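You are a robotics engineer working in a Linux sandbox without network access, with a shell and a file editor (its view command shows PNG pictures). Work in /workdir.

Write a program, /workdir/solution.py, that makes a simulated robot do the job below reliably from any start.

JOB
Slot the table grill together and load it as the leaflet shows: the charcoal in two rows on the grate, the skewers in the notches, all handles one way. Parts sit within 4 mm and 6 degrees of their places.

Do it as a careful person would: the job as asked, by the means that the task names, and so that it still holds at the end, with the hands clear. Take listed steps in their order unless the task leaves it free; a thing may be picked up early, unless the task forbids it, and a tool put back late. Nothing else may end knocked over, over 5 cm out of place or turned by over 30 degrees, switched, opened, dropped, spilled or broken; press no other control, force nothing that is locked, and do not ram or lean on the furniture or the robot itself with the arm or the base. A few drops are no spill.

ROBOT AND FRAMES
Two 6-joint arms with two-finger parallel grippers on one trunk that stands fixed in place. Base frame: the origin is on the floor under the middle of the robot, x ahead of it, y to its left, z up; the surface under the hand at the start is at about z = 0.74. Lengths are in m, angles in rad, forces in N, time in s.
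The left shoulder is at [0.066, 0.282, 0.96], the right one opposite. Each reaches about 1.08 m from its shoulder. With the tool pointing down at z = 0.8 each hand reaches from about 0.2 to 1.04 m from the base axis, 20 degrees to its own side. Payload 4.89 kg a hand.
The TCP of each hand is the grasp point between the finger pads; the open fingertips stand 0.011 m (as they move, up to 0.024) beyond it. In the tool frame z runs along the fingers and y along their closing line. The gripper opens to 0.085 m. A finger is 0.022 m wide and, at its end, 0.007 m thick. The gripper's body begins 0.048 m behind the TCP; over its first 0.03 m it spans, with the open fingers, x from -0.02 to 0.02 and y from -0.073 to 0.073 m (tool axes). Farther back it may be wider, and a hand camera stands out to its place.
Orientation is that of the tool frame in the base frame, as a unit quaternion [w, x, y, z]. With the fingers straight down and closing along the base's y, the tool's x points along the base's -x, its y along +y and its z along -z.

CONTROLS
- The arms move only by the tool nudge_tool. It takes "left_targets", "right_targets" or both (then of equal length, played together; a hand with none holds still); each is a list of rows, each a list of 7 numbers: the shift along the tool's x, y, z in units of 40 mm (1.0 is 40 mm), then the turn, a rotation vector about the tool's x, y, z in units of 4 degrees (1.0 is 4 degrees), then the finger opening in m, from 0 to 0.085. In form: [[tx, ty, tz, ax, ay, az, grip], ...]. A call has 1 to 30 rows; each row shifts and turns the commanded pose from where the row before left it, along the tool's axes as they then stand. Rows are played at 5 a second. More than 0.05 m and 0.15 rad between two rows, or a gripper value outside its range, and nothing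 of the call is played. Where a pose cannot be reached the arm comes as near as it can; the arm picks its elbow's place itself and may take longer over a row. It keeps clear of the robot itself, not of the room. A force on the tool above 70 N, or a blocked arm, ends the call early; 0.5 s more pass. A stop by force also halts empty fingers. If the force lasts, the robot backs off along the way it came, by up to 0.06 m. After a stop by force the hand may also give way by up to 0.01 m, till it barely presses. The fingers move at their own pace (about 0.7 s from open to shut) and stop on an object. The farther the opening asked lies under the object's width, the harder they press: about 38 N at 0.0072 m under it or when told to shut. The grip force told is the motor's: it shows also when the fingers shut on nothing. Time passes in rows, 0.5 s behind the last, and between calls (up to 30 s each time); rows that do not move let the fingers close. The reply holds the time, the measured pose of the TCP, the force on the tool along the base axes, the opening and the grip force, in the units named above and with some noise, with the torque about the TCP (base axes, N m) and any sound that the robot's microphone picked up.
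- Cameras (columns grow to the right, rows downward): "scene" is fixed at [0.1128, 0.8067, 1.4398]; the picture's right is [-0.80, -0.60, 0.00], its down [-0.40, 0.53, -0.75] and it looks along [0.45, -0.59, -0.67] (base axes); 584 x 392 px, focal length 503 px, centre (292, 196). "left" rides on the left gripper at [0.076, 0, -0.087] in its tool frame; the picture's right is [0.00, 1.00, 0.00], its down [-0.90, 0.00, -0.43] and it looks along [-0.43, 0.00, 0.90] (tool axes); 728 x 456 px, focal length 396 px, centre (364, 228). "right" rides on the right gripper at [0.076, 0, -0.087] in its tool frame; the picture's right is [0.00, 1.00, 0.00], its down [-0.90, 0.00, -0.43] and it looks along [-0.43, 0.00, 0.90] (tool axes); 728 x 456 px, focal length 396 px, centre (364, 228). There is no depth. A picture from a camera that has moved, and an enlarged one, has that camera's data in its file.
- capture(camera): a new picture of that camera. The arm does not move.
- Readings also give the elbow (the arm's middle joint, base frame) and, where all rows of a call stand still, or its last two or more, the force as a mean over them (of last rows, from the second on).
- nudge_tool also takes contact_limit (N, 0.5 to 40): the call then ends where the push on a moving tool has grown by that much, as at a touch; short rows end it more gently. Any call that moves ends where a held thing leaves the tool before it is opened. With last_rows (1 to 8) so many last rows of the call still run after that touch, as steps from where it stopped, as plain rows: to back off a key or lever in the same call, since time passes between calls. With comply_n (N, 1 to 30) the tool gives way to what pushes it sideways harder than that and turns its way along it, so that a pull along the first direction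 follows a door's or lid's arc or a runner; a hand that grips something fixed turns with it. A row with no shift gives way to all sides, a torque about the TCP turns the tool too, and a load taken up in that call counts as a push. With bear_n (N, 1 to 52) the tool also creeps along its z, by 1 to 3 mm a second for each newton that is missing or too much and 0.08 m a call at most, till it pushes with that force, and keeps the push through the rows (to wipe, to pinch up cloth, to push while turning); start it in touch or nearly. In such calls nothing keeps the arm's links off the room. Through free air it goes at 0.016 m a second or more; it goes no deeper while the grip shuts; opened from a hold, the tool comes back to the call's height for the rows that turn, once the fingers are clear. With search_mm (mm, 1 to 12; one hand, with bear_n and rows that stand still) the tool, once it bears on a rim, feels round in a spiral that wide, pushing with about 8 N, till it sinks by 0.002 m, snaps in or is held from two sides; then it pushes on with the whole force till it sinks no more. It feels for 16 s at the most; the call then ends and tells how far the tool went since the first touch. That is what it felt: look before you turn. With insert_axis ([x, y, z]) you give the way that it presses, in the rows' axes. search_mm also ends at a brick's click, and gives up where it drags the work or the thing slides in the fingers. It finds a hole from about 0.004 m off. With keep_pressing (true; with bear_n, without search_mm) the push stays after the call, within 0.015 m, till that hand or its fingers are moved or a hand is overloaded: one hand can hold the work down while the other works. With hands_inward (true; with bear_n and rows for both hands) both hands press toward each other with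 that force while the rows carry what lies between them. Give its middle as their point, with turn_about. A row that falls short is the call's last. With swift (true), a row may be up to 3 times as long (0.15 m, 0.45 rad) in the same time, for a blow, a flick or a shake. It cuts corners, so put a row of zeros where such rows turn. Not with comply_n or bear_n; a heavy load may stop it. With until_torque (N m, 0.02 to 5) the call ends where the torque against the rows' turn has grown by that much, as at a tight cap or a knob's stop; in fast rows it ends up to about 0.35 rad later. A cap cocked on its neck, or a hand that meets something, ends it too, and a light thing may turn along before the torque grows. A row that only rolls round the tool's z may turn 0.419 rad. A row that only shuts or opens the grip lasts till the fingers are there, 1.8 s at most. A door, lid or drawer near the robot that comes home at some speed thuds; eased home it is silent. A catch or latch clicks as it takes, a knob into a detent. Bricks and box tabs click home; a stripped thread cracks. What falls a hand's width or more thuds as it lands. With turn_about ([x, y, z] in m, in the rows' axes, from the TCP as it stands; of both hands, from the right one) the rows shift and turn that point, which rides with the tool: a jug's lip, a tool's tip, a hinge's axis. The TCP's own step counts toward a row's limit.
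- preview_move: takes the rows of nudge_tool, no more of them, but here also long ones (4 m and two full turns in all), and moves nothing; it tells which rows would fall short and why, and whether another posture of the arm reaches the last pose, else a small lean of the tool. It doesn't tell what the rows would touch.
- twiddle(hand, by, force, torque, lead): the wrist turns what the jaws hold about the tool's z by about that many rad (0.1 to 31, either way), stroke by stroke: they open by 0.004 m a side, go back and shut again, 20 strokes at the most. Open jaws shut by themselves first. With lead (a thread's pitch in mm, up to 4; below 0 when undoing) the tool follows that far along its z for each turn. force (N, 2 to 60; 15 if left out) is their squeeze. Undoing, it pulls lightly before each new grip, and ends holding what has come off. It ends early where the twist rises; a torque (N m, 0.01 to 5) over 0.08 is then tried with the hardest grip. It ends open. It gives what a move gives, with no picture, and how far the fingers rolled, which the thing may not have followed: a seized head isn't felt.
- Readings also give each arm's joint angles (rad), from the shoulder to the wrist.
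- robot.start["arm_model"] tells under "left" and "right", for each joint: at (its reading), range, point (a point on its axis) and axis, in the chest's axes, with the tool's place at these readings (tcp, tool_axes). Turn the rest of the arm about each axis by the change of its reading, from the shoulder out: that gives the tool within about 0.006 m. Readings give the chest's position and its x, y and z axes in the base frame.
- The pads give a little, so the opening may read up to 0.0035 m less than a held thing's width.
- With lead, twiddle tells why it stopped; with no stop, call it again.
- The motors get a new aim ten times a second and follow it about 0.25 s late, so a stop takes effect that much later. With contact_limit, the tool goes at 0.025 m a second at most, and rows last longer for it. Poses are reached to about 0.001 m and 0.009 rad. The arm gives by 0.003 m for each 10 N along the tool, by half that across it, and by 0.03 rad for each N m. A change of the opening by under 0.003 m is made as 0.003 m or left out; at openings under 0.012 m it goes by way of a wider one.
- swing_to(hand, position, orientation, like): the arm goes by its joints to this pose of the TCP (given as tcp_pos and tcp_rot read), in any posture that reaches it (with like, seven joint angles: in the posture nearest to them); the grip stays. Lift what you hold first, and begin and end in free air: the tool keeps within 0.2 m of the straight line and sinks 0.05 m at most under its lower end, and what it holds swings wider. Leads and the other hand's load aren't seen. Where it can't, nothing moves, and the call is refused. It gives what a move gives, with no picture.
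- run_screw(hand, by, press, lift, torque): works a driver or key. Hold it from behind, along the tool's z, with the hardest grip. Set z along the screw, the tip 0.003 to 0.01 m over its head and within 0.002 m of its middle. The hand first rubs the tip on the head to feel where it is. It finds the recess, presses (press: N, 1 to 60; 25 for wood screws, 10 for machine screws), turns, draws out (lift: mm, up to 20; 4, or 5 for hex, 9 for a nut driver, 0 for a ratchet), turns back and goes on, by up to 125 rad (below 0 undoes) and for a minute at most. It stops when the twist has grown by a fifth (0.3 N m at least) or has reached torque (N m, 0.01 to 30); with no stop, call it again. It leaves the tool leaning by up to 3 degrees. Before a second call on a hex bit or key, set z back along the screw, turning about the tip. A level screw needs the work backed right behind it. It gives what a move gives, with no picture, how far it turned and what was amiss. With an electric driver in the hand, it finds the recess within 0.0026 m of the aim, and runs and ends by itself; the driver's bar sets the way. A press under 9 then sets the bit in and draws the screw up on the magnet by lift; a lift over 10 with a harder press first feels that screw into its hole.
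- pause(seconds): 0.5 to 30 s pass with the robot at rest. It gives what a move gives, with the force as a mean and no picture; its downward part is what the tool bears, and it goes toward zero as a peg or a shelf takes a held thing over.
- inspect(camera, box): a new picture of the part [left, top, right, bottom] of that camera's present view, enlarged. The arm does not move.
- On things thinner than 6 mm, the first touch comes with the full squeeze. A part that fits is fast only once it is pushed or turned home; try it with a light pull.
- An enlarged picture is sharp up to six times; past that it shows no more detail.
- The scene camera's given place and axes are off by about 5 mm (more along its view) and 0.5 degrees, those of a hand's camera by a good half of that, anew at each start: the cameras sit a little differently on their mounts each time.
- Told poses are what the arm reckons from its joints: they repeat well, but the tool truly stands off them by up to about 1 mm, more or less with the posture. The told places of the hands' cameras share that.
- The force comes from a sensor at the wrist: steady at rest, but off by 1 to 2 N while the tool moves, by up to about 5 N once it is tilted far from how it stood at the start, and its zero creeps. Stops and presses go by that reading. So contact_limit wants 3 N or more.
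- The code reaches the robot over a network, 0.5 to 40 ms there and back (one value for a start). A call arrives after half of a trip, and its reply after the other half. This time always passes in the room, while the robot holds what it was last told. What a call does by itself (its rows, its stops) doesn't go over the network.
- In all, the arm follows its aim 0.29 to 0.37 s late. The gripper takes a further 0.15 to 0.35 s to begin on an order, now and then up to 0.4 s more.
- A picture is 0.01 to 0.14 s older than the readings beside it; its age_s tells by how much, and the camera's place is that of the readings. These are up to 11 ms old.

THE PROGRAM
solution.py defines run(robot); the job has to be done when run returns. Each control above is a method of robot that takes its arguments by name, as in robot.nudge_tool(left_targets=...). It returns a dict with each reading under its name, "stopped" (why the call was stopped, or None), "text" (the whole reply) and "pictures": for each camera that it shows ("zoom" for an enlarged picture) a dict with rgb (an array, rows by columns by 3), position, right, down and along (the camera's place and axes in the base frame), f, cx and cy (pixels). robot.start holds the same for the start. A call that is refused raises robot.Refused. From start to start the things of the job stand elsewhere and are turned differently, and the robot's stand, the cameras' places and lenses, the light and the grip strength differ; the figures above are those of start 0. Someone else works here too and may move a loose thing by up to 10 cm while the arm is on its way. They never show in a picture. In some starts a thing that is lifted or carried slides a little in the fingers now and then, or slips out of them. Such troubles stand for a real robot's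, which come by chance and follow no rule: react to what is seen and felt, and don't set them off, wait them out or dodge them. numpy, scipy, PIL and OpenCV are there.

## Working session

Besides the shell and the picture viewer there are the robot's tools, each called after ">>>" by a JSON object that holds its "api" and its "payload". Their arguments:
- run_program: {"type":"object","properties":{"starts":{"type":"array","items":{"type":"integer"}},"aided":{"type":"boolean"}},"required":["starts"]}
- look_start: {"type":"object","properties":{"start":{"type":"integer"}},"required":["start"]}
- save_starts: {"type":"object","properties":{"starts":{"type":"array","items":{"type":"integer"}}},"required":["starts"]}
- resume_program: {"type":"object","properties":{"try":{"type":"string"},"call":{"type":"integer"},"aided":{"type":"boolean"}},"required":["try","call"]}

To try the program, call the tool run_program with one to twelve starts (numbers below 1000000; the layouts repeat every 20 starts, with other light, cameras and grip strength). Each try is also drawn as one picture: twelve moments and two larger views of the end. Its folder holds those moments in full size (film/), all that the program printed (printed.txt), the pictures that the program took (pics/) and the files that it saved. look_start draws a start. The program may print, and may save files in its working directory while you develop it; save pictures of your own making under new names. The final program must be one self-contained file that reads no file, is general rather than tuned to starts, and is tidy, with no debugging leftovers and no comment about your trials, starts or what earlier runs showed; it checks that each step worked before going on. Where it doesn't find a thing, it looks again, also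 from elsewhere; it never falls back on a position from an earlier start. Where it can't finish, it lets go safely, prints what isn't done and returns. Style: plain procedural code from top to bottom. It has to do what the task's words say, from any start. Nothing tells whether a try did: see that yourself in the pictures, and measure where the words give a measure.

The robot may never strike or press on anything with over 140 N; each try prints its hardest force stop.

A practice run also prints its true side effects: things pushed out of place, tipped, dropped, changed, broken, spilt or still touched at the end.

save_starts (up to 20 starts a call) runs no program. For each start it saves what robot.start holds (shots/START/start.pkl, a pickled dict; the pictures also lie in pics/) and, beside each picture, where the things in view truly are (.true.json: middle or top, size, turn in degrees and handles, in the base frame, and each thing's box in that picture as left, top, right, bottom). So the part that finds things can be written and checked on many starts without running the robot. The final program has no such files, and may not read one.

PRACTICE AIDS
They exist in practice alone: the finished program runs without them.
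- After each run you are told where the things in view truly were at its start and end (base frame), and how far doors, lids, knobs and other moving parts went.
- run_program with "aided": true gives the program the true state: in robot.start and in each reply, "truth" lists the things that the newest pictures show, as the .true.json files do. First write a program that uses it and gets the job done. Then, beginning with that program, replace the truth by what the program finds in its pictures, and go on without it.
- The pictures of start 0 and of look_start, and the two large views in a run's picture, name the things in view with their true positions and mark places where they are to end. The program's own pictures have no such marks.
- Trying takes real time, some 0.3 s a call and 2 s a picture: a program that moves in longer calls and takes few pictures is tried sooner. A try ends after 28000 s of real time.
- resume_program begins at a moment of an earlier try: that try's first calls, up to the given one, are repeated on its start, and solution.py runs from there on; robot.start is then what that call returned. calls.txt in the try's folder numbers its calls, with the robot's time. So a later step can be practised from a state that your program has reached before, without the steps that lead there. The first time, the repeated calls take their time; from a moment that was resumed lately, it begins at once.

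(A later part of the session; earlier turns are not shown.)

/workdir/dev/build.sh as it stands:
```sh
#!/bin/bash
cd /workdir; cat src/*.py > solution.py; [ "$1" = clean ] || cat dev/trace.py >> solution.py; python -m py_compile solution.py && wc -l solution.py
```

View /workdir/runs/013_start120/film.png

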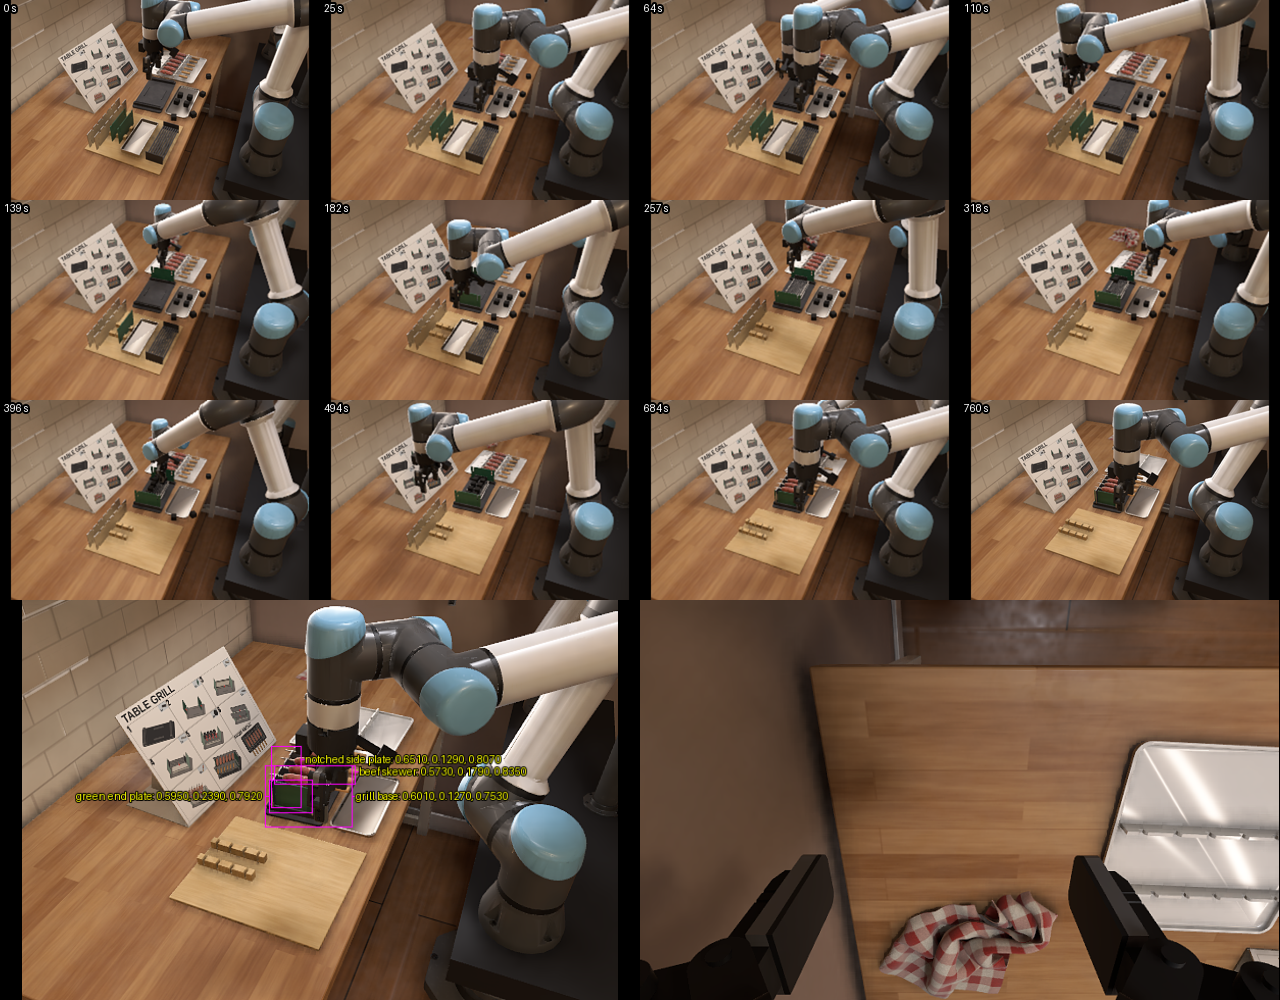

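```bash
cd /workdir
cut -c1-150 runs/013_start120/log.txt | sed 's/changed by as much as was asked//' | head -150
```

```text
  64 p021 calibrate right True [ 4.6  0.9 -2.5] [601 127 740.0 y2.4 t0.0] err [ 0.4 -0.3  0. ] ty-0.6 tt0
  87 p026 calibrate left True [ 2.6 -1.7  0.7] [601 127 740.0 y2.7 t0.0] err [-0.2 -0.   0. ] ty-0.3 tt0
  87 p026 leads {'end plate': [0.93, 0.91], 'ash pan': [0.92], 'grate': [0.87], 'cube': [0.96, 0.96, 0.95, 0.94, 0.94, 0.93, 0.93, 0.91, 0.68], 'side 
 110 p027   look left end plate 0.91 [641 440 751.4 y-1.0 t0.2] err [ 0.6 -0.  -0.1] ty-0.0 tt0
 124 p028   pick ok left cost 1.6 [640 440 835.4 y89.0 t0.2] open 22 w 2.8 err [ 0.4 -0.1  0.6] ty-0.2 tt0
 128 p029     hold [-0.4  0.3  0.7] [-0.1 -0.3  0.1] err [-0.3 -0.2 -0.2] ty0.0 tt0
 136 p029     release at [-1 -112 10.0 y-90.1 t0.2] [3.3 1.8 0.6]
 143 p031 seated end plate 0.86 [-1.1  0.2 -0. ] [-0.1  0.  -0. ] err [ 0.2  0.  -0.5] ty-0.2 tt0
 146 p032   look left end plate 0.89 [607 440 751.2 y-1.0 t0.2] err [ 0.5 -0.5 -0.3] ty0.0 tt0
 160 p033   pick ok left cost 1.6 [606 441 835.2 y89.0 t0.2] open 22 w 2.8 err [-0.2 -0.5  0. ] ty-0.3 tt0
 164 p034     hold [-0.3 -0.   0. ] [-0.1 -0.4 -0. ] err [ 0.1  0.2 -0.5] ty0.2 tt0
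 172 p034     release at [-1 112 9.4 y-90.1 t0.1] [4.  0.9 0.3]
 179 p036 seated end plate 0.90 [-0.9  0.  -0.3] [ 0.5 -0.1  0. ] err [ 0.6 -0.3 -0.8] ty-0.3 tt0
 182 p037   look left ash pan 0.88 [539 441 747.0 y-0.9 t0.2] err [ 0.4 -1.  -1. ] ty0.1 tt0
 197 p038   pick ok left cost 3.1 [581 440 778.2 y89.1 t0.2] open 20 w 2.8 err [-0.1  0.2 -0.3] ty0.0 tt0
 205 p039     hold [ 0.3  0.  -0.2] [0.  0.1 0. ] err [ 0.2 -0.7  0.1] ty-0.1 tt1
 208 p039     release at [0 -1 10.4 y-0.3 t0.1] [-0.4 -0.6  2.3]
 217 p041 seated ash pan 0.78 [-0.2 -1.5  0.7] [-0.2  0.6 -0.3] err [-0.3 -1.6  0.7] ty0.4 tt0
 220 p042   look left grate 0.88 [437 444 747.2 y-1.0 t0.2] err [ 0.6 -0.5 -0.8] ty-0.0 tt0
 236 p043   pick ok left cost 3.1 [437 444 777.7 y89.0 t0.2] open 85 w 71.9 err [ 0.1 -0.4 -0. ] ty-0.1 tt0
 244 p044     hold [-0.5 -0.   0.3] [-0.  -0.1  0. ] err [ 0.3 -0.1  0.6] ty-0.0 tt0
 247 p044     release at [0 0 15.0 y-0.3 t0.1] [-0.5  0.1  1. ]
 257 p046 seated grate 0.75 [ 0.8  0.3 -0.8] [-0.2 -0.2  0.1] err [ 0.5  0.1 -0.8] ty-0.1 tt0
 260 p047   look left cube 0.95 [424 102 744.3 y87.9 t0.0] err [-0.1 -0.2  0.8] ty-0.1 tt0
 272 p048   pick ok left cost 3.1 [424 102 783.3 y-2.1 t0.0] open 40 w 24.8 err [-0.5 -0.   1. ] ty0.3 tt0
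 276 p049     hold [-0.5  0.1  0.8] [-0.   5.6  0. ] err [-0.9 -0.5  0.2] ty-0.3 tt0
 278 p049       stop: row 5 (left hand): the force on the tool changed  [619.7  64.4 817.1] [-0.1 -0.3  1.2] lim 4
 280 p049     release at [18 -64 37.5 y0.1 t0.3] [-0.1 -0.3  1.2]
 286 p051 seated cube 0.83 [1.1 0.2 0. ] [ 0.   0.  -0.1] err [-0.  -0.   0.5] ty-0.3 tt0
 289 p052   look left cube 0.94 [474 102 744.1 y94.1 t0.0] err [-0.2  0.2  0.6] ty0.1 tt0
 301 p053   pick ok left cost 3.1 [474 102 783.1 y4.1 t0.0] open 40 w 25.1 err [-0.5  0.6  0.9] ty0.8 tt0
 304 p054     hold [0.9 0.1 1.6] [-0.  -2.9 -0.1] err [ 0.3  0.4 -0.6] ty0.0 tt0
 308 p054     release at [18 63 36.0 y0.2 t0.1] [-0.8 -0.2  3.1]
 315 p056 seated cube 0.86 [-0.9 -1.1 -0. ] [0.  0.  0.3] err [-0.3 -0.3  0.5] ty0.1 tt0
 318 p057   look left cube 0.96 [424 158 744.2 y91.8 t0.0] err [-0.3  0.2  0.7] ty-0.2 tt0
 329 p058   pick ok left cost 0.1 [424 158 783.2 y1.8 t0.0] open 40 w 24.8 err [-0.5 -0.3  0.9] ty-0.1 tt0
 332 p059     hold [ 0.5 -0.   0.5] [0.  0.1 0. ] err [-0.8 -0.1  0.2] ty-0.5 tt0
 334 p059       stop: row 6 (left hand): the force on the tool changed  [619.6 106.7 815.8] [-0.1 -0.3  0.8] lim 4
 336 p059     release at [18 -22 36.3 y-0.1 t0.1] [-0.1 -0.3  0.8]
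 343 p061 seated cube 0.85 [-0.1  0.3 -0. ] [ 0.   0.  -0.1] err [-0.3 -0.6  0.5] ty-0.3 tt0
 345 p062   look left cube 0.95 [474 158 743.9 y87.1 t0.0] err [-0.2 -0.1  0.4] ty0.1 tt0
 358 p063   pick ok left cost 0.1 [474 158 782.9 y-2.9 t0.0] open 40 w 24.8 err [-0.3 -0.5  0.7] ty-0.1 tt0
 361 p064     hold [ 0.3  0.  -0.6] [-0.   0.1 -0. ] err [-0.8 -0.2  0.5] ty-0.5 tt0
 363 p064       stop: row 5 (left hand): the force on the tool changed  [617.5 148.7 814.8] [ 0.1 -0.1  1.2] lim 4
 365 p064     release at [18 21 36.4 y0.2 t0.2] [ 0.1 -0.1  1.2]
 372 p066 seated cube 0.88 [-0.3 -0.7 -0. ] [0.  0.  0.3] err [ 0.4 -0.7  0.5] ty0.1 tt0
 375 p067   look left cube 0.86 [371 47 742.6 y-19.3 t0.0] err [-0.3 -0.8  3.1] ty-0.3 tt0
 387 p068   pick ok left cost 3.4 [371 47 781.6 y-19.3 t0.0] open 40 w 24.8 err [-0.6 -0.6  2.5] ty-1.3 tt0
 390 p069     hold [ 0.7 -0.1  2.7] [-0.1 -2.9  0.1] err [-0.4 -0.2 -0.8] ty-0.2 tt0
 392 p069       stop: row 5 (left hand): the force on the tool changed  [587.2  62.5 817.9] [ 0.1 -0.2  1. ] lim 4
 394 p069     release at [-18 -64 36.3 y-0.1 t0.3] [ 0.1 -0.2  1. ]
 401 p071 seated cube 0.74 [-0.2  0.3  0. ] [ 0.   0.  -0.6] err [-0.3  0.2  0.5] ty-0.8 tt0
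 404 p072   look left cube 0.94 [381 -124 742.7 y26.5 t0.0] err [-0.6  0.2  3.2] ty-0.5 tt0
 417 p073   pick ok left cost 3.5 [381 -124 781.7 y26.5 t0.0] open 40 w 24.8 err [-0.4 -0.4  2.9] ty-0.1 tt0
 421 p074     hold [ 0.6 -0.   2.3] [-0.1 -2.7  0.1] err [-0.3 -0.2 -0.6] ty-0.1 tt0
 423 p074       stop: row 5 (left hand): the force on the tool changed  [580.6 190.  817.8] [ 0.1 -0.1  0.4] lim 4
 425 p074     release at [-18 64 36.6 y0.1 t0.1] [ 0.1 -0.1  0.4]
 432 p076 seated cube 0.74 [-0.2 -0.3 -0. ] [ 0.   0.  -0.5] err [-0.5 -0.4  0.5] ty-0.9 tt0
 435 p077   look left cube 0.93 [450 267 742.0 y20.1 t0.0] err [-1.   0.1  2.5] ty-0.9 tt0
 447 p078   pick ok left cost 0.4 [450 267 781.0 y20.1 t0.0] open 40 w 24.8 err [-0.8  0.1  1.8] ty-0.2 tt0
 450 p079     hold [-0.4  0.3  1.7] [-0.  -2.2 -0. ] err [-0.7  0.1 -0.7] ty-0.2 tt0
 454 p079     release at [-18 -22 36.2 y0.2 t0.3] [-0.9  0.8  3.5]
 461 p081 seated cube 0.74 [ 0.7 -0.3 -0. ] [0.  0.  0.1] err [0.6 0.2 0.5] ty-0.2 tt0
 464 p082   look left cube 0.92 [372 215 742.9 y-38.7 t0.0] err [-1.   0.   3.4] ty0.3 tt0
 477 p083   pick ok left cost 0.7 [372 215 781.9 y-38.7 t0.0] open 40 w 25.1 err [-0.8  0.5  2.4] ty-1.2 tt0
 480 p084     hold [ 0.3 -0.1  3. ] [-0.1 -2.3  0.1] err [ 0.2  0.3 -0.6] ty0.6 tt0
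 484 p084     release at [-18 22 35.4 y-0.1 t0.1] [ 0.1 -0.1  1.6]
 491 p086 seated cube 0.69 [-0.7 -0.5 -0. ] [ 0.   0.  -0.1] err [-0.1 -0.1  0.5] ty0.6 tt0
 494 p087   look left side plate 0.88 [675 439 751.5 y-1.0 t0.3] err [ 0.4 -0.6 -0. ] ty-0.0 tt0
 508 p088   pick ok left cost 3.1 [674 439 825.5 y89.0 t0.3] open 22 w 2.8 err [ 0.8 -0.6 -0. ] ty-0.1 tt0
 515 p089     hold [-0.4 -0.  -0.8] [ 0.1 -0.4  0.1] err [-0.8 -0.  -0.2] ty-0.1 tt0
 520 p089     release at [50 1 30.0 y0.1 t0.2] [-0.7  0.2 -2.7]
 529 p091     base [-1 -1 0.0 y0.1 t0.0] err [-1.2 -0.2  0. ] ty-0.1 tt0
 529 p091 seated side plate 0.91 [ 1.7 -0.6 -0.7] [-0.1 -0.2 -0. ] err [ 0.4 -0.2 -0.2] ty-0.2 tt0
 533 p092   look left side plate 0.88 [709 439 751.7 y-1.1 t0.3] err [ 0.7 -0.2  0.2] ty-0.1 tt0
 547 p093   pick ok left cost 3.1 [709 439 825.7 y88.9 t0.3] open 22 w 2.8 err [ 0.9 -0.3  0.4] ty-0.1 tt0
 554 p094     hold [-0.1  0.1  0.1] [0.1 0.2 0.1] err [0.1 0.2 0.3] ty-0.0 tt0
 554 p094     base [1 0 0.0 y-0.1 t0.0] err [-0.1  0.1  0. ] ty-0.3 tt0
 559 p094     release at [-50 -0 29.9 y-0.1 t0.3] [ 0.3  0.5 -1.2]
 568 p096 seated side plate 0.90 [ 0.2 -0.1 -0.7] [-0.  -0.1 -0.1] err [-0.  -0.6 -0.2] ty-0.3 tt0
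 571 p097   look left skewer 0.81 [610 -109 756.9 y-1.8 t3.1] err ?
 584 p098   pick ok left cost 0.1 [512 -106 766.5 y-1.8 t3.1] open 28 w 12.7 err ?
 584 p099     hold [ 0.1  0.  -0. ] [ 0.  -0.2  0. ] err ?
 588 p100     hold [ 0.1  0.  -0. ] [ 0.  -0.2  0. ] err ?
 592 p100     release at [-0 90 93.7 y0.2 t0.1] [-0.1  0.2  0.8]
 599 p102 seated skewer 0.78 [ 0.  -0.4 -1.1] [-0.  -0.2 -0.3] err ?
 602 p103   look left skewer 0.81 [612 -65 756.8 y-1.9 t3.6] err [ 0.3 -1.6 -4.7] ty1.1 tt0
 615 p104   pick ok left cost 0.1 [514 -62 765.6 y-1.9 t3.6] open 28 w 12.7 err [ 0.7 -0.3 -1.2] ty0.4 tt0
 615 p105     hold [-0.2 -0.   0. ] [ 0.  -0.2  0. ] err [ 1.3  0.2 -0.8] ty-0.6 tt0
 619 p106     hold [-0.2 -0.   0. ] [ 0.  -0.2  0. ] err [ 1.  -0.6 -1.6] ty-0.3 tt0
 622 p106     release at [-0 54 94.2 y-0.1 t0.2] [-0.2  0.2  0.3]
 630 p108 seated skewer 0.82 [-0.3 -0.  -0.8] [0.  0.8 0.2] err [ 0.9 -0.5 -0.8] ty-0.1 tt0
 636 p109   look right skewer 0.77 [606 -240 758.5 y-2.9 t0.6] err ?
 649 p110   pick ok right cost 0.1 [508 -235 774.4 y-2.9 t0.6] open 28 w 12.7 err ?
 649 p111     hold [-1.   0.7  1.6] [-0.1 -2.   0.6] err ?
 653 p112     hold [-0.5  1.   1.8] [-0.1 -3.  -0.1] err ?
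 657 p112     release at [-0 17 93.7 y-0.3 t0.2] [-1.5  1.7  1. ]
 664 p114 seated skewer 0.76 [-1.1 -0.2 -1.2] [-0.   0.6  0.2] err ?
 667 p115   look right skewer 0.80 [607 -195 757.3 y-3.7 t2.9] err ?
 680 p116   pick ok right cost 0.1 [509 -189 767.4 y-3.7 t2.9] open 28 w 12.7 err ?
 680 p117     hold [-0.6  0.8  2.3] [-0.1 -2.6  0.5] err ?
 684 p118     hold [-0.3  1.1  1.9] [-0.1 -2.9  0.1] err ?
 688 p118     release at [1 -18 95.6 y0.2 t0.5] [-0.2  0.7  1.2]
 695 p120 seated skewer 0.74 [-1.  -0.1 -0.5] [ 0.   0.5 -0. ] err ?
 698 p121   look right skewer 0.82 [609 -151 757.0 y-3.9 t3.3] err ?
 710 p122   pick ok right cost 0.1 [511 -144 766.3 y-3.9 t3.3] open 28 w 12.7 err ?
 710 p123     hold [-0.5  0.6  1.5] [-0.1 -2.4  0.4] err ?
 714 p124     hold [-0.5  0.6  1.5] [-0.1 -2.4  0.4] err ?
 717 p124     release at [0 -54 95.5 y-0.1 t0.5] [0.4 0.  1.6]
 724 p126 seated skewer 0.75 [-1.  -0.2  0. ] [ 0.   0.3 -0.2] err ?
 728 p127   look right skewer 0.82 [603 -283 757.0 y-3.9 t3.3] err ?
 741 p128   pick ok right cost 0.1 [505 -276 766.3 y-3.9 t3.3] open 28 w 12.7 err ?
 741 p129     hold [-0.7  0.7  0.9] [-0.1 -2.6  0.5] err ?
 744 p130     hold [-0.4  0.8  0.9] [-0.1 -2.1 -0. ] err ?
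 748 p130     release at [0 -89 95.7 y0.3 t0.5] [-0.1  0.6  1.3]
 756 p132 seated skewer 0.72 [-0.9 -0.1 -1.3] [-0.   0.2 -0. ] err ?
 760 p132 END cpu 58
```

```bash
cd /workdir && wc -l src/*.py dev/*.py && cat src/00_head.py src/10_geometry.py src/20_shapes.py
```

```text
    12 src/00_head.py
    56 src/10_geometry.py
   141 src/20_shapes.py
   224 src/30_fitting.py
   118 src/40_finding.py
   107 src/50_moving.py
   175 src/60_looking.py
   240 src/70_handling.py
    52 src/80_job.py
   108 dev/c1body.py
    60 dev/core.py
    13 dev/ds.py
   125 dev/e1.py
    43 dev/e2.py
    31 dev/e2body.py
    30 dev/e3.py
    18 dev/e4.py
    52 dev/lab.py
    30 dev/meas.py
    13 dev/mont.py
   163 dev/p1.py
   130 dev/p1lib.py
   175 dev/p2.py
   105 dev/p2lib.py
    79 dev/trace.py
    59 dev/vis0.py
  2359 total
"""Slot the table grill together and load it with charcoal and skewers."""

import itertools
import math

import cv2
import numpy as np
from scipy.optimize import least_squares
from scipy.spatial.transform import Rotation

MM = 0.001
DEG = math.pi / 180


# ---------------------------------------------------------------- poses

def pose(position=(0, 0, 0), turn=(0, 0, 0)):
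    """4 x 4 pose from a position and a rotation vector."""
    matrix = np.eye(4)
    matrix[:3, :3] = cv2.Rodrigues(np.array(turn, float))[0]
    matrix[:3, 3] = position
    return matrix


def upright(x, y, z, yaw=0.0):
    return pose((x, y, z), (0, 0, yaw))


def inverse(matrix):
    return np.linalg.inv(matrix)


def carry(matrix, points):
    return np.asarray(points, float) @ matrix[:3, :3].T + matrix[:3, 3]


def shifted(matrix, shift):
    """The pose moved along the base axes."""
    return pose(shift) @ matrix


def turn_of(matrix):
    return Rotation.from_matrix(matrix[:3, :3]).as_rotvec()


def yaw_of(matrix):
    """Heading of a part or of the tool, read from its y axis."""
    return math.atan2(-matrix[0, 1], matrix[1, 1])


def wrap(angle, period=2 * math.pi):
    return (angle + period / 2) % period - period / 2


def unit(vectors):
    vectors = np.asarray(vectors, float)
    return vectors / (np.linalg.norm(vectors, axis=-1, keepdims=True) + 1e-12)


def gap_between(first, second):
    """Distance and angle between two poses."""
    step = inverse(first) @ second
    return np.linalg.norm(step[:3, 3]), np.linalg.norm(turn_of(step))


def tool_down(x, y, z, yaw=0.0, lean=0.0):
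    """Tool pose with the fingers down; a lean tips them toward the heading."""
    return upright(x, y, z, yaw) @ pose(turn=(0, math.pi - lean, 0))


# ---------------------------------------------------------------- shapes
# A shape is a set of edges (for matching with pictures) and of boxes (for hiding and
# touching), written in mm. An edge is: start, end, the normals of its two faces and the
# radius it is rounded with. The flank of a round bar has no faces and a signed radius.

UP, NONE = np.array([0.0, 0.0, 1.0]), np.zeros(3)


def prism_edges(outline, low, high, radius=0.0, corners=True):
    """Edges of an upright prism over an anticlockwise outline."""
    points = np.array([(x, y, 0.0) for x, y in outline])
    walls = unit(np.cross(np.roll(points, -1, 0) - points, UP))
    edges = []
    for start, end, wall, before in zip(points, np.roll(points, -1, 0), walls, np.roll(walls, 1, 0)):
        for height, face in ((low + radius, -UP), (high - radius, UP)):
            inset = height * UP - radius * wall
            edges.append((start + inset, end + inset, wall, face, radius))
        if corners:
            edges.append((start + low * UP, start + high * UP, wall, before, 0.0))
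    return edges


def block_edges(box):
    x0, x1, y0, y1, z0, z1 = box
    return prism_edges([(x0, y0), (x1, y0), (x1, y1), (x0, y1)], z0, z1)


def bar_edges(start, end, radius):
    return [(start, end, NONE, NONE, side * radius) for side in (-1, 1)]


def rounded_outline(half_x, half_y, radius, steps=3):
    outline = []
    for quarter, (sx, sy) in enumerate(((1, 1), (-1, 1), (-1, -1), (1, -1))):
        for angle in (quarter + np.linspace(0, 1, steps + 1)) * math.pi / 2:
            outline.append((sx * (half_x - radius) + radius * math.cos(angle),
                            sy * (half_y - radius) + radius * math.sin(angle)))
    return outline


def swap_axes(edges, order):
    return [tuple(np.asarray(item)[order] for item in edge[:4]) + edge[4:] for edge in edges]


def make_shape(edges, boxes, dark=False):
    """The shape in m. Its skin is a string of balls (place and radius) along the edges."""
    start, end, face_a, face_b, radius = (np.array(column, float) for column in zip(*edges))
    skin = np.vstack([np.linspace([*first, abs(size)], [*last, abs(size)], 2 + int(np.linalg.norm(last - first) / 6))
                      for first, last, size in zip(start, end, radius)])
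    return dict(start=start * MM, end=end * MM, face_a=face_a, face_b=face_b, radius=radius * MM, skin=skin * MM,
                boxes=np.reshape(boxes, (-1, 3, 2)) * MM, dark=dark)


def base_shape():
    edges = prism_edges(rounded_outline(75, 135, 14), 3, 10, radius=2, corners=False)
    boxes = []
    for side in (-1, 1):
        boxes.append((side * 46.25 - 2.25, side * 46.25 + 2.25, -40.5, 40.5, 10, 15))
        boxes += [(-65.7, 65.7, side * 112 + y, side * 112 + y + 4, 10, 26) for y in (-7.7, 3.7)]
        boxes += [(x, x + 7.3, side * 112 - 7.7, side * 112 + 7.7, 10, 22) for x in (-73, 65.7)]
    edges += [edge for box in boxes for edge in block_edges(box) if edge[3][2] > 0]
    return make_shape(edges, boxes + [(-73, 73, -124, 124, 3.5, 9.5), (-64, 64, -133, 133, 3.5, 9.5)], dark=True)


def plate_shape(half, height, top_cuts, foot_cuts):
    """A standing 3 mm plate. A cut is: place, width, depth, width and depth of its chamfer."""
    def border(cuts, sense):
        line = []
        for place, width, depth, flare, drop in sorted(cuts, reverse=sense < 0):
            flank = [(width / 2 + flare, 0), (width / 2, drop), (width / 2, depth)]
            line += [(place - sense * off, down) for off, down in flank]
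            line += [(place + sense * off, down) for off, down in flank[::-1]]
        return [(-sense * half, 0)] + line + [(sense * half, 0)]

    outline = border(foot_cuts, 1) + [(y, height - down) for y, down in border(top_cuts, -1)]
    stops = sorted({-half, half} | {cut[0] + side * cut[1] / 2 for cut in top_cuts + foot_cuts for side in (-1, 1)})
    boxes = []
    for y0, y1 in zip(stops, stops[1:]):
        low, high = (sum(cut[2] for cut in cuts if y0 < cut[0] < y1) for cuts in (foot_cuts, top_cuts))
        boxes.append((-1.5, 1.5, y0, y1, low, height - (high or 4)))
    return make_shape(swap_axes(prism_edges(outline, -1.5, 1.5), [2, 0, 1]), boxes)


def pan_shape():
    rim = [(x, y, 19) for x, y in rounded_outline(41.4, 98.9, 5, 1)]
    edges = [edge for start, end in zip(rim, rim[1:] + rim[:1]) for edge in bar_edges(start, end, 1)]
    walls = [(x, x + 2, -95, 95, 1, 17.5) for x in (-42.4, 40.4)] + [(-37, 37, y, y + 2, 1, 17.5) for y in (-99.9, 97.9)]
    return make_shape(edges, walls + [(-40, 40, -97, 97, 0, 3)])


def grate_shape():
    bars = [(x - 3, x + 3, -90.5, 90.5, 19, 22) for x in np.linspace(-33, 33, 8)]
    ends = [(-36, 36, y, y + 3, 0, 46) for y in (-93.5, 90.5)]
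    edges = [edge for bar in bars for edge in block_edges(bar) if edge[0][1] != edge[1][1]]
    return make_shape(edges + [edge for end in ends for edge in block_edges(end)], bars + ends, dark=True)


def cube_shape():
    box = (-12, 12, -12, 12, 0.6, 24.7)
    return make_shape(block_edges(box), [box], dark=True)


def skewer_shape():
    """Along x, from the handle to the point, with the middle of the meat at the origin."""
    bars = [(-124, -79, 6.8), (-75, -41, 1.8), (-27, 27, 11.5), (41, 66, 1.8)]
    edges = [edge for x0, x1, radius in bars for edge in bar_edges((x0, 0, 0), (x1, 0, 0), radius)]
    edges += [((30.5 * end, -4, 0), (30.5 * end, 4, 0), NONE, NONE, 7.8 * end) for end in (-1, 1)]
    ring = [(6.8 * math.cos(angle), 6.8 * math.sin(angle)) for angle in np.arange(8) * math.pi / 4]
    edges += swap_axes(prism_edges(ring, -126.5, -76.5, radius=1, corners=False), [2, 0, 1])
    boxes = [(-125, -78, -4.5, 4.5, -4.5, 4.5), (-77, 78, -1.4, 1.4, -1.4, 1.4), (-34, 34, -8, 8, -8, 8)]
    return make_shape(edges, boxes)


def fingertip(opening):
    """How far the fingertips stand beyond the TCP."""
    return min(24.0, math.sqrt(57.06 ** 2 - (opening / MM / 2 - 5) ** 2) - 32.4) * MM


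def gripper_shape(opening):
    """The boxes of the gripper's body and fingers, in the tool frame."""
    half, tip = opening / MM / 2, fingertip(opening) / MM
    links = ((11, half, half + 7, 36, 0), (11, half + 1, half + 13, 42, 6), (15, half + 1, half + 20, 46, 30),
             (20, 12, half + 26, 66, 42), (20, 12, max(half + 32, 62), 100, 56))
    boxes = [(-width, width, *sorted((side * inner, side * outer)), tip - high, tip - low)
             for width, inner, outer, high, low in links for side in (-1, 1)]
    return dict(boxes=np.reshape(boxes + [(-38, 38, -45, 45, -140, -55)], (-1, 3, 2)) * MM)


CAMERA_BOX = np.array([[(50, 100), (-25, 25), (-125, -70)]]) * MM
SHAPES = {
    "base": base_shape(),
    "end plate": plate_shape(65, 85, [(y, 4, 35, 3, 3.5) for y in (-50, 50)], []),
    "ash pan": pan_shape(),
    "grate": grate_shape(),
    "cube": cube_shape(),
    "side plate": plate_shape(130, 75, [(y, 5.6, 12, 4, 5) for y in range(-90, 91, 36)],
                              [(y, 4, 30, 4, 5) for y in (-112, 112)]),
    "skewer": skewer_shape(),
}
```

```bash
cd /workdir && cat src/30_fitting.py src/40_finding.py
```

```text
# ---------------------------------------------------------------- matching shapes with pictures

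EDGE_CONTRAST = 0.035
HEADINGS = 8


def project(picture, points, camera=None):
    """Pixel places of points given in the base frame."""
    seen = carry(inverse(picture["camera"] if camera is None else camera), points)
    return seen[..., :2] / np.maximum(seen[..., 2:], 0.01) * picture["f"] + picture["centre"]


def back_project(picture, pixels, height):
    """The points at this height that the pixels look at."""
    flat = (np.asarray(pixels, float) - picture["centre"]) / picture["f"]
    rays = np.concatenate([flat, np.ones_like(flat[..., :1])], -1) @ picture["camera"][:3, :3].T
    eye = picture["camera"][:3, 3]
    return eye + rays * (height - eye[2]) / np.minimum(rays[..., 2:], -0.05)


def hidden(points, eye, bodies):
    """Which points one of the bodies (pairs of shape and pose) hides from the eye."""
    covered = np.zeros(len(points), bool)
    for shape, place in bodies:
        local = carry(inverse(place), points)
        ray = carry(inverse(place), eye) - local + 1e-9
        limits = shape["boxes"] + np.array([0.3, -0.3]) * MM
        hits = np.sort((limits[None] - local[:, None, :, None]) / ray[:, None, :, None], -1)
        covered |= (np.maximum(hits[..., 0].max(-1), 0) < np.minimum(hits[..., 1].min(-1), 1)).any(1)
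    return covered


def visible_edges(picture, shape, place, bodies=(), camera=None):
    """Samples of the edges in view: points in the part's frame, outward normals in the picture, weights."""
    camera = picture["camera"] if camera is None else camera
    start, end = shape["start"], shape["end"]
    ends = project(picture, carry(place, np.stack([start, end])), camera)
    pixels = np.linalg.norm(ends[1] - ends[0], axis=1)
    counts = np.where(pixels > 3, np.ceil(np.sqrt(np.minimum(pixels, 900)) * np.minimum(1, pixels / 10)), 0).astype(int)
    edge = np.repeat(np.arange(len(counts)), counts)
    share = (np.arange(len(edge)) - (np.cumsum(counts) - counts)[edge] + 1) / (counts[edge] + 1)
    tangent = unit(end - start)[edge]
    points = start[edge] + (end - start)[edge] * share[:, None]
    face_a, face_b, radius = shape["face_a"][edge], shape["face_b"][edge], shape["radius"][edge]

    view = unit(carry(inverse(place), camera[:3, 3]) - points)
    outward = unit(np.cross(tangent, view))
    flank = ~face_a.any(1)
    outward *= np.where(flank, np.sign(radius), np.sign(((face_a + face_b) * outward).sum(1)))[:, None]
    points = points + outward * abs(radius)[:, None]
    facing_a, facing_b = (face_a * view).sum(1) > 0, (face_b * view).sum(1) > 0
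    contour = flank | (facing_a != facing_b)
    keep = contour | (facing_a & facing_b & (radius == 0))

    spots = project(picture, carry(place, points), camera)
    along = unit(project(picture, carry(place, points + tangent * 1e-4), camera) - spots)
    normals = along[:, ::-1] * (-1, 1)
    normals *= np.sign(((project(picture, carry(place, points + outward * 1e-4), camera) - spots) * normals).sum(1))[:, None]
    keep &= ((spots > 4) & (spots < np.array(picture["rgb"].shape[1::-1]) - 5)).all(1)
    keep[keep] = ~hidden(carry(place, points[keep]), camera[:3, 3], [(shape, place), *bodies])
    return dict(points=points[keep], normals=normals[keep], contour=contour[keep],
                weights=np.where(contour, 1.0, 0.5)[keep])


def tones(picture):
    """The picture on a logarithmic scale, so that contrast does not hang on the light."""
    if "tones" not in picture:
        picture["tones"] = np.log(picture["rgb"].astype(np.float32) + 25)
    return picture["tones"]


def edge_maps(picture, reach):
    """For each heading of an edge, how well each pixel has such an edge within reach."""
    maps = picture.setdefault("maps", {})
    if 0 not in maps:
        smooth = cv2.GaussianBlur(tones(picture), (0, 0), 0.9)
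        gx, gy = cv2.Sobel(smooth, -1, 1, 0, scale=0.125), cv2.Sobel(smooth, -1, 0, 1, scale=0.125)
        mean = np.full((1, 3), 1 / 3, np.float32)
        xx, yy, xy = (cv2.transform(product, mean) for product in (gx * gx, gy * gy, gx * gy))
        power = xx + yy + 1e-9
        strength = power / (power + EDGE_CONTRAST ** 2)
        maps[0] = [np.uint8(255 * strength * np.maximum(((xx - yy) * math.cos(angle) + 2 * xy * math.sin(angle))
                                                        / power, 0) ** 2)
                   for angle in np.arange(HEADINGS) * 2 * math.pi / HEADINGS]
    if reach not in maps:
        disc = cv2.getStructuringElement(cv2.MORPH_ELLIPSE, (reach + 1 | 1,) * 2)
        maps[reach] = np.stack([cv2.blur(cv2.dilate(layer, disc), (reach + 1 | 1,) * 2) for layer in maps[0]])
    return maps[reach]


def moved_poses(frame, steps):
    """The poses that steps (shift and rotation vector, in the frame's axes) lead to from a frame."""
    moves = np.tile(np.eye(4), (len(steps), 1, 1))
    moves[:, :3, :3] = Rotation.from_rotvec(steps[:, 3:]).as_matrix()
    moves[:, :3, 3] = steps[:, :3]
    return frame @ moves


def rough_poses(picture, shape, guess, spread, pivot, bodies, count):
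    """The steps from the guess, within the spread, at which the shape's edges meet the picture's best."""
    samples = visible_edges(picture, shape, guess, bodies)
    if len(samples["points"]) < 6:
        return []
    chosen = np.random.default_rng(0).permutation(len(samples["points"]))[:200]
    points = np.c_[carry(inverse(pivot), carry(guess, samples["points"][chosen])), np.ones(len(chosen))]
    weights = (samples["weights"][chosen] / samples["weights"][chosen].sum() / 255).astype(np.float32)
    heading = np.arctan2(samples["normals"][chosen, 1], samples["normals"][chosen, 0])
    layer = np.round(heading / math.pi * HEADINGS).astype(int) % HEADINGS
    lens = np.array([[picture["f"], 0, picture["centre"][0] + 0.5, 0], [0, picture["f"], picture["centre"][1] + 0.5, 0],
                     [0, 0, 1, 0]]) @ inverse(picture["camera"])
    rows, columns = picture["rgb"].shape[:2]

    def spots(steps):
        seen = (lens @ moved_poses(pivot, steps)).astype(np.float32) @ points.T.astype(np.float32)
        return seen[:, :2] / np.maximum(seen[:, 2:], 0.01)

    def score(steps, reach):
        at = spots(steps)
        column, row = at[:, 0].clip(0, columns - 1).astype(int), at[:, 1].clip(0, rows - 1).astype(int)
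        return edge_maps(picture, reach)[layer, row, column] @ weights

    probe = spots(np.vstack([np.zeros(6), np.eye(6) * 1e-3]))
    pixel = 1e-3 / np.maximum(np.linalg.norm(probe[1:] - probe[0], axis=1).mean(1), 1e-3)
    random = np.random.default_rng(1)
    reach = next((r for r in (2, 4, 8) if np.maximum(spread / pixel / r * 2, 1).prod() < 8000), 16)
    amount = int(np.clip(2 * np.maximum(spread / pixel / reach * 2, 1).prod(), 500, 20000))
    steps = np.vstack([np.zeros(6), random.uniform(-1, 1, (amount, 6)) * spread])
    while True:
        order = steps[np.argsort(-score(steps, reach))[:300]]
        leaders = []
        while len(order) and len(leaders) < 4 * count + 8:
            leaders.append(order[0])
            order = order[(abs(order - order[0]) / pixel).max(1) > max(reach, 2)]
        if reach == 1:
            return leaders[:count]
        steps = np.repeat(leaders, 100, 0)
        jitter = random.normal(size=steps.shape) * np.minimum(pixel * reach * 0.6, spread / 2)
        steps = np.vstack([leaders, (steps + jitter).clip(-spread, spread)])
        reach //= 2


def nearest_edges(picture, spots, normals, reach, dark):
    """Offsets along the normals to the picture's edges, and their strengths. Dark marks dark-inside edges."""
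    offsets = np.arange(-reach - 3, reach + 3.1, 0.5)
    along = normals[:, ::-1] * (-1, 1)
    profile = 0
    for shift in (-1.5, 0, 1.5):
        at = (spots[:, None] + offsets[:, None] * normals[:, None] + shift * along[:, None]).astype(np.float32)
        profile = profile + cv2.remap(picture["rgb"], at, None, cv2.INTER_CUBIC,
                                      borderMode=cv2.BORDER_REPLICATE).astype(np.float32) / 3
    profile = cv2.GaussianBlur(profile, (7, 1), 1.2)
    slope = np.gradient(profile, 0.5, axis=1)
    steep = np.sqrt((slope ** 2).mean(2))
    contrast = np.sqrt(((slope / (profile + 25)) ** 2).mean(2))
    strength = contrast ** 2 / (contrast ** 2 + EDGE_CONTRAST ** 2)
    strength[dark[:, None] & (slope.sum(2) < 0)] *= 0.5
    peak = (steep >= np.roll(steep, 1, 1)) & (steep > np.roll(steep, -1, 1)) & (abs(offsets) <= reach)
    merit = peak * strength * np.exp(-(offsets / reach) ** 2)
    best, row = merit.argmax(1).clip(1, len(offsets) - 2), np.arange(len(spots))
    before, top, after = (steep[row, best + k] for k in (-1, 0, 1))
    offset = offsets[best] + (0.25 * (before - after) / np.minimum(before - 2 * top + after, -1e-6)).clip(-0.25, 0.25)
    return offset, strength[row, best] * (merit[row, best] > 0)


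def fit_edges(scenes_of, values, prior, reaches=(3, 2, 2)):
    """Adjust values until the shapes lie on the pictures' edges; gives the values and the share that matches.

    scenes_of(values) lists picture, camera pose, shape, pose and hiding bodies; prior is the values' spread.
    """
    values, free, share = np.array(values, float), np.flatnonzero(prior), 0.0
    for reach in reaches:
        marks, weights, total = [], [], []
        for picture, camera, shape, place, bodies in scenes_of(values):
            samples = visible_edges(picture, shape, place, bodies, camera)
            spots, normals = project(picture, carry(place, samples["points"]), camera), samples["normals"]
            offset, strength = (nearest_edges(picture, spots, normals, reach, samples["contour"] & shape["dark"])
                                if len(spots) else (np.zeros(0), np.zeros(0)))
            marks.append((samples["points"], spots + offset[:, None] * normals, normals))
            weights.append(samples["weights"] * strength)
            total.append(samples["weights"])
        weights, total = np.concatenate(weights), np.concatenate(total)
        if len(total) < 6:
            return values, 0.0

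        def misses(trial):
            return np.concatenate([((project(picture, carry(place, points), camera) - goal) * normals).sum(1)
                                   for (picture, camera, _, place, _), (points, goal, normals)
                                   in zip(scenes_of(trial), marks)])

        miss = misses(values)
        slopes = np.stack([(misses(values + 1e-5 * np.eye(len(values))[k]) - miss) / 1e-5 for k in free], 1)
        for _ in range(4):
            trust = weights / (1 + (miss / (0.4 * reach)) ** 2) ** 2
            step = -np.linalg.solve(slopes.T @ (slopes * trust[:, None]) + np.diag(prior[free] ** -2),
                                    slopes.T @ (trust * miss) + values[free] / prior[free] ** 2)
            values[free] += step
            miss = miss + slopes @ step
        share = (weights * np.exp(-miss ** 2 / 2)).sum() / total.sum()
    return values, share


def match(pictures, shape, guess, spread, bodies=(), pivot=None, count=3):
    """The best pose of a shape near a guess, and the share of its edges that the pictures bear out.

    The spread (mm and degrees) bounds the shifts along and the turns about the axes of the pivot frame.
    """
    pivot = guess if pivot is None else pivot
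    spread = np.array(spread) * ([MM] * 3 + [DEG] * 3)
    offset = inverse(pivot) @ guess

    def place_of(step):
        return pivot @ pose(step[:3], step[3:]) @ offset

    def scenes_of(step):
        return [(view, view["camera"], shape, place_of(step), [*bodies, view["gripper"]]) for view in pictures]

    best = guess, 0.0
    for step in rough_poses(pictures[0], shape, guess, spread, pivot, [*bodies, pictures[0]["gripper"]], count):
        step, share = fit_edges(scenes_of, step, spread / 2)
        if share > best[1]:
            best = place_of(step), share
    return best


# ---------------------------------------------------------------- spotting parts in a picture

TABLE = 0.74
CELL = 2 * MM
GRID = np.stack(np.meshgrid(np.arange(0.2, 1.1, CELL), np.arange(-0.8, 0.8, CELL), indexing="ij"), -1)

# How a part is spotted (mm and degrees). core: half sizes and height of a patch on it; colour and width: that
# patch's colour and its least and greatest half width; foot: the height of the part's frame over the table;
# trust: the rating that counts as found; spread, near, placed: how far it is sought round a rough guess, round a
# sighting and round its place on the grill.
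LOOKS = {
    "base": dict(core=(60, 90, 10), colour="dark", width=(50, 90), foot=0, trust=0.4, spread=(40, 60, 0, 0, 0, 12)),
    "end plate": dict(core=(0, 40, 70), colour="green", width=(5, 70), foot=11.5, trust=0.55,
                      spread=(45, 25, 1, 0, 4, 15), near=(12, 12, 3, 3, 6, 5), placed=(6, 8, 9, 8, 4, 3)),
    "ash pan": dict(core=(28, 85, 4), colour="plain", foot=8, trust=0.55,
                    spread=(50, 50, 1, 0, 0, 25), near=(12, 12, 2, 1, 2, 5), placed=(8, 8, 4, 3, 4, 4)),
    "grate": dict(core=(33, 80, 22), colour="dark", width=(20, 50), foot=6, trust=0.45,
                  spread=(25, 40, 3, 0, 0, 12), near=(12, 12, 4, 3, 3, 5), placed=(8, 8, 6, 4, 6, 5)),
    "cube": dict(core=(8, 8, 20), colour="dark", width=(8, 30), foot=3, trust=0.66,
                 spread=(12, 12, 4, 0, 0, 45), near=(12, 12, 4, 0, 0, 15), placed=(8, 8, 1, 0, 0, 18)),
    "side plate": dict(core=(0, 130, 70), foot=11.5, trust=0.58,
                       spread=(25, 20, 1, 0, 4, 4), near=(12, 12, 3, 2, 6, 4), placed=(4, 8, 14, 6, 2, 2)),
    "skewer": dict(core=(28, 4, 4), colour="red", width=(6, 20), foot=16, trust=0.45,
                   spread=(15, 6, 7, 0, 5, 8), near=(12, 12, 6, 0, 6, 6), placed=(8, 8, 8, 0, 6, 5)),
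}


def colour_mask(picture, colour):
    """The pixels of this colour (None for any) in the part of the picture above the fingers."""
    masks = picture.setdefault("masks", {})
    if not masks:
        red, green, blue = np.moveaxis(cv2.GaussianBlur(picture["rgb"], (0, 0), 1.5) + 10.0, 2, 0)
        warm, yellow = np.log(red / green), np.log(green / blue)
        fingers = int(project(picture, carry(picture["gripper"][1], (0.011, 0, 0.024)))[1]) - 6
        masks[None] = np.indices(red.shape)[0] < fingers
        masks["dark"] = (red < 0.6 * np.percentile(red[:fingers], 75)) & (warm < 0.24) & (yellow - warm < 0.17)
        masks["green"] = (warm < 0.12) & (yellow - warm > 0.18)
        masks["plain"] = cv2.morphologyEx(np.log(red + 15), cv2.MORPH_GRADIENT, np.ones((5, 5))) < 0.12
        masks["red"] = (warm > 0.33) & (warm - yellow > 0.2)
    return np.uint8(masks[colour] & masks[None])


def core_share(picture, kind, place, coloured=True):
    """How much of a part's core is in view and has the part's colour."""
    half_x, half_y, height = LOOKS[kind]["core"]
    core = np.array(list(itertools.product(np.linspace(-half_x, half_x, 8), np.linspace(-half_y, half_y, 8), [height])))
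    spots = project(picture, carry(place, core * MM)).astype(np.float32)
    mask = colour_mask(picture, LOOKS[kind].get("colour") if coloured else None)
    return min(1.0, cv2.remap(mask, spots[None], None, cv2.INTER_NEAREST).mean() / 0.9)


def patches(picture, look):
    """Middles and headings of the patches that have a part's colour and width, seen from above."""
    cells = np.concatenate([GRID, np.full_like(GRID[..., :1], TABLE + (look["foot"] + look["core"][2] - 4) * MM)], -1)
    top = cv2.remap(colour_mask(picture, look["colour"]), project(picture, cells).astype(np.float32), None,
                    cv2.INTER_NEAREST)
    top = cv2.morphologyEx(top, cv2.MORPH_CLOSE, np.ones((3, 3)))
    least, most = np.array(look["width"]) * MM / CELL
    too_wide = cv2.distanceTransform(top, cv2.DIST_L2, 5) > most
    if too_wide.any():
        top[cv2.distanceTransform(np.uint8(~too_wide), cv2.DIST_L2, 5) < most + 2] = 0
    depth = cv2.distanceTransform(top, cv2.DIST_L2, 5)
    count, labels = cv2.connectedComponents(np.uint8(depth > least / 2))
    found = []
    for label in range(1, count):
        points, room = GRID[labels == label], depth[labels == label]
        while len(room) and room.max() >= least:
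            middle = peak = points[room.argmax()]
            for _ in range(3):
                near = np.linalg.norm(points - middle, axis=1) < (1.5 * max(look["core"][:2]) + 8) * MM
                middle = points[near].mean(0)
            (xx, xy), (_, yy) = (points[near] - middle).T @ (points[near] - middle)
            found.append((middle, 0.5 * math.atan2(2 * xy, xx - yy)))
            left = ~near & (np.linalg.norm(points - peak, axis=1) > least * CELL)
            points, room = points[left], room[left]
    return found


def guesses_by_colour(picture, kind):
    look = LOOKS[kind]
    return [upright(*middle, TABLE + look["foot"] * MM, yaw) for middle, heading in patches(picture, look)
            for yaw in ((heading, heading + math.pi) if kind == "skewer" else (wrap(heading + math.pi / 2, math.pi),))]


def guesses_round(centre, kind, reach_x, reach_y):
    """Guesses that cover the surroundings of a pose, out to the reaches (mm)."""
    look = LOOKS[kind]
    lines = [np.arange(-(reach // (2 * step)), reach // (2 * step) + 1) * 2 * step * MM
             for reach, step in zip((reach_x + look["spread"][0], reach_y + look["spread"][1]), look["spread"])]
    level = upright(*centre[:2, 3], TABLE + look["foot"] * MM, yaw_of(centre))
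    return [level @ pose((x, y, 0)) for x, y in itertools.product(*lines)]


def spot(picture, kind, guesses):
    """The parts of a kind that the picture shows near the guesses: dicts of kind, pose and rating."""
    found = []
    for guess in guesses:
        if core_share(picture, kind, guess, coloured=False) > 0.6:
            place, share = match([picture], SHAPES[kind], guess, LOOKS[kind]["spread"])
            found.append(dict(kind=kind, pose=place, rating=share * core_share(picture, kind, place)))
    return [part for part in found if part["rating"] > LOOKS[kind]["trust"]]


def clash(first, second):
    """Whether two sightings of a kind are too near each other to be two things."""
    apart = abs(carry(inverse(first["pose"]), second["pose"][:3, 3])[:2]) / MM
    return (apart < np.array(LOOKS[first["kind"]]["core"][:2]) * 1.5 + (8, 8)).all()


def best_apart(parts):
    """The sightings, best first, without the weaker of any two that clash."""
    kept = []
    for part in sorted(parts, key=lambda part: -part["rating"]):
        if not any(other["kind"] == part["kind"] and clash(other, part) for other in kept):
            kept.append(part)
    return kept
```

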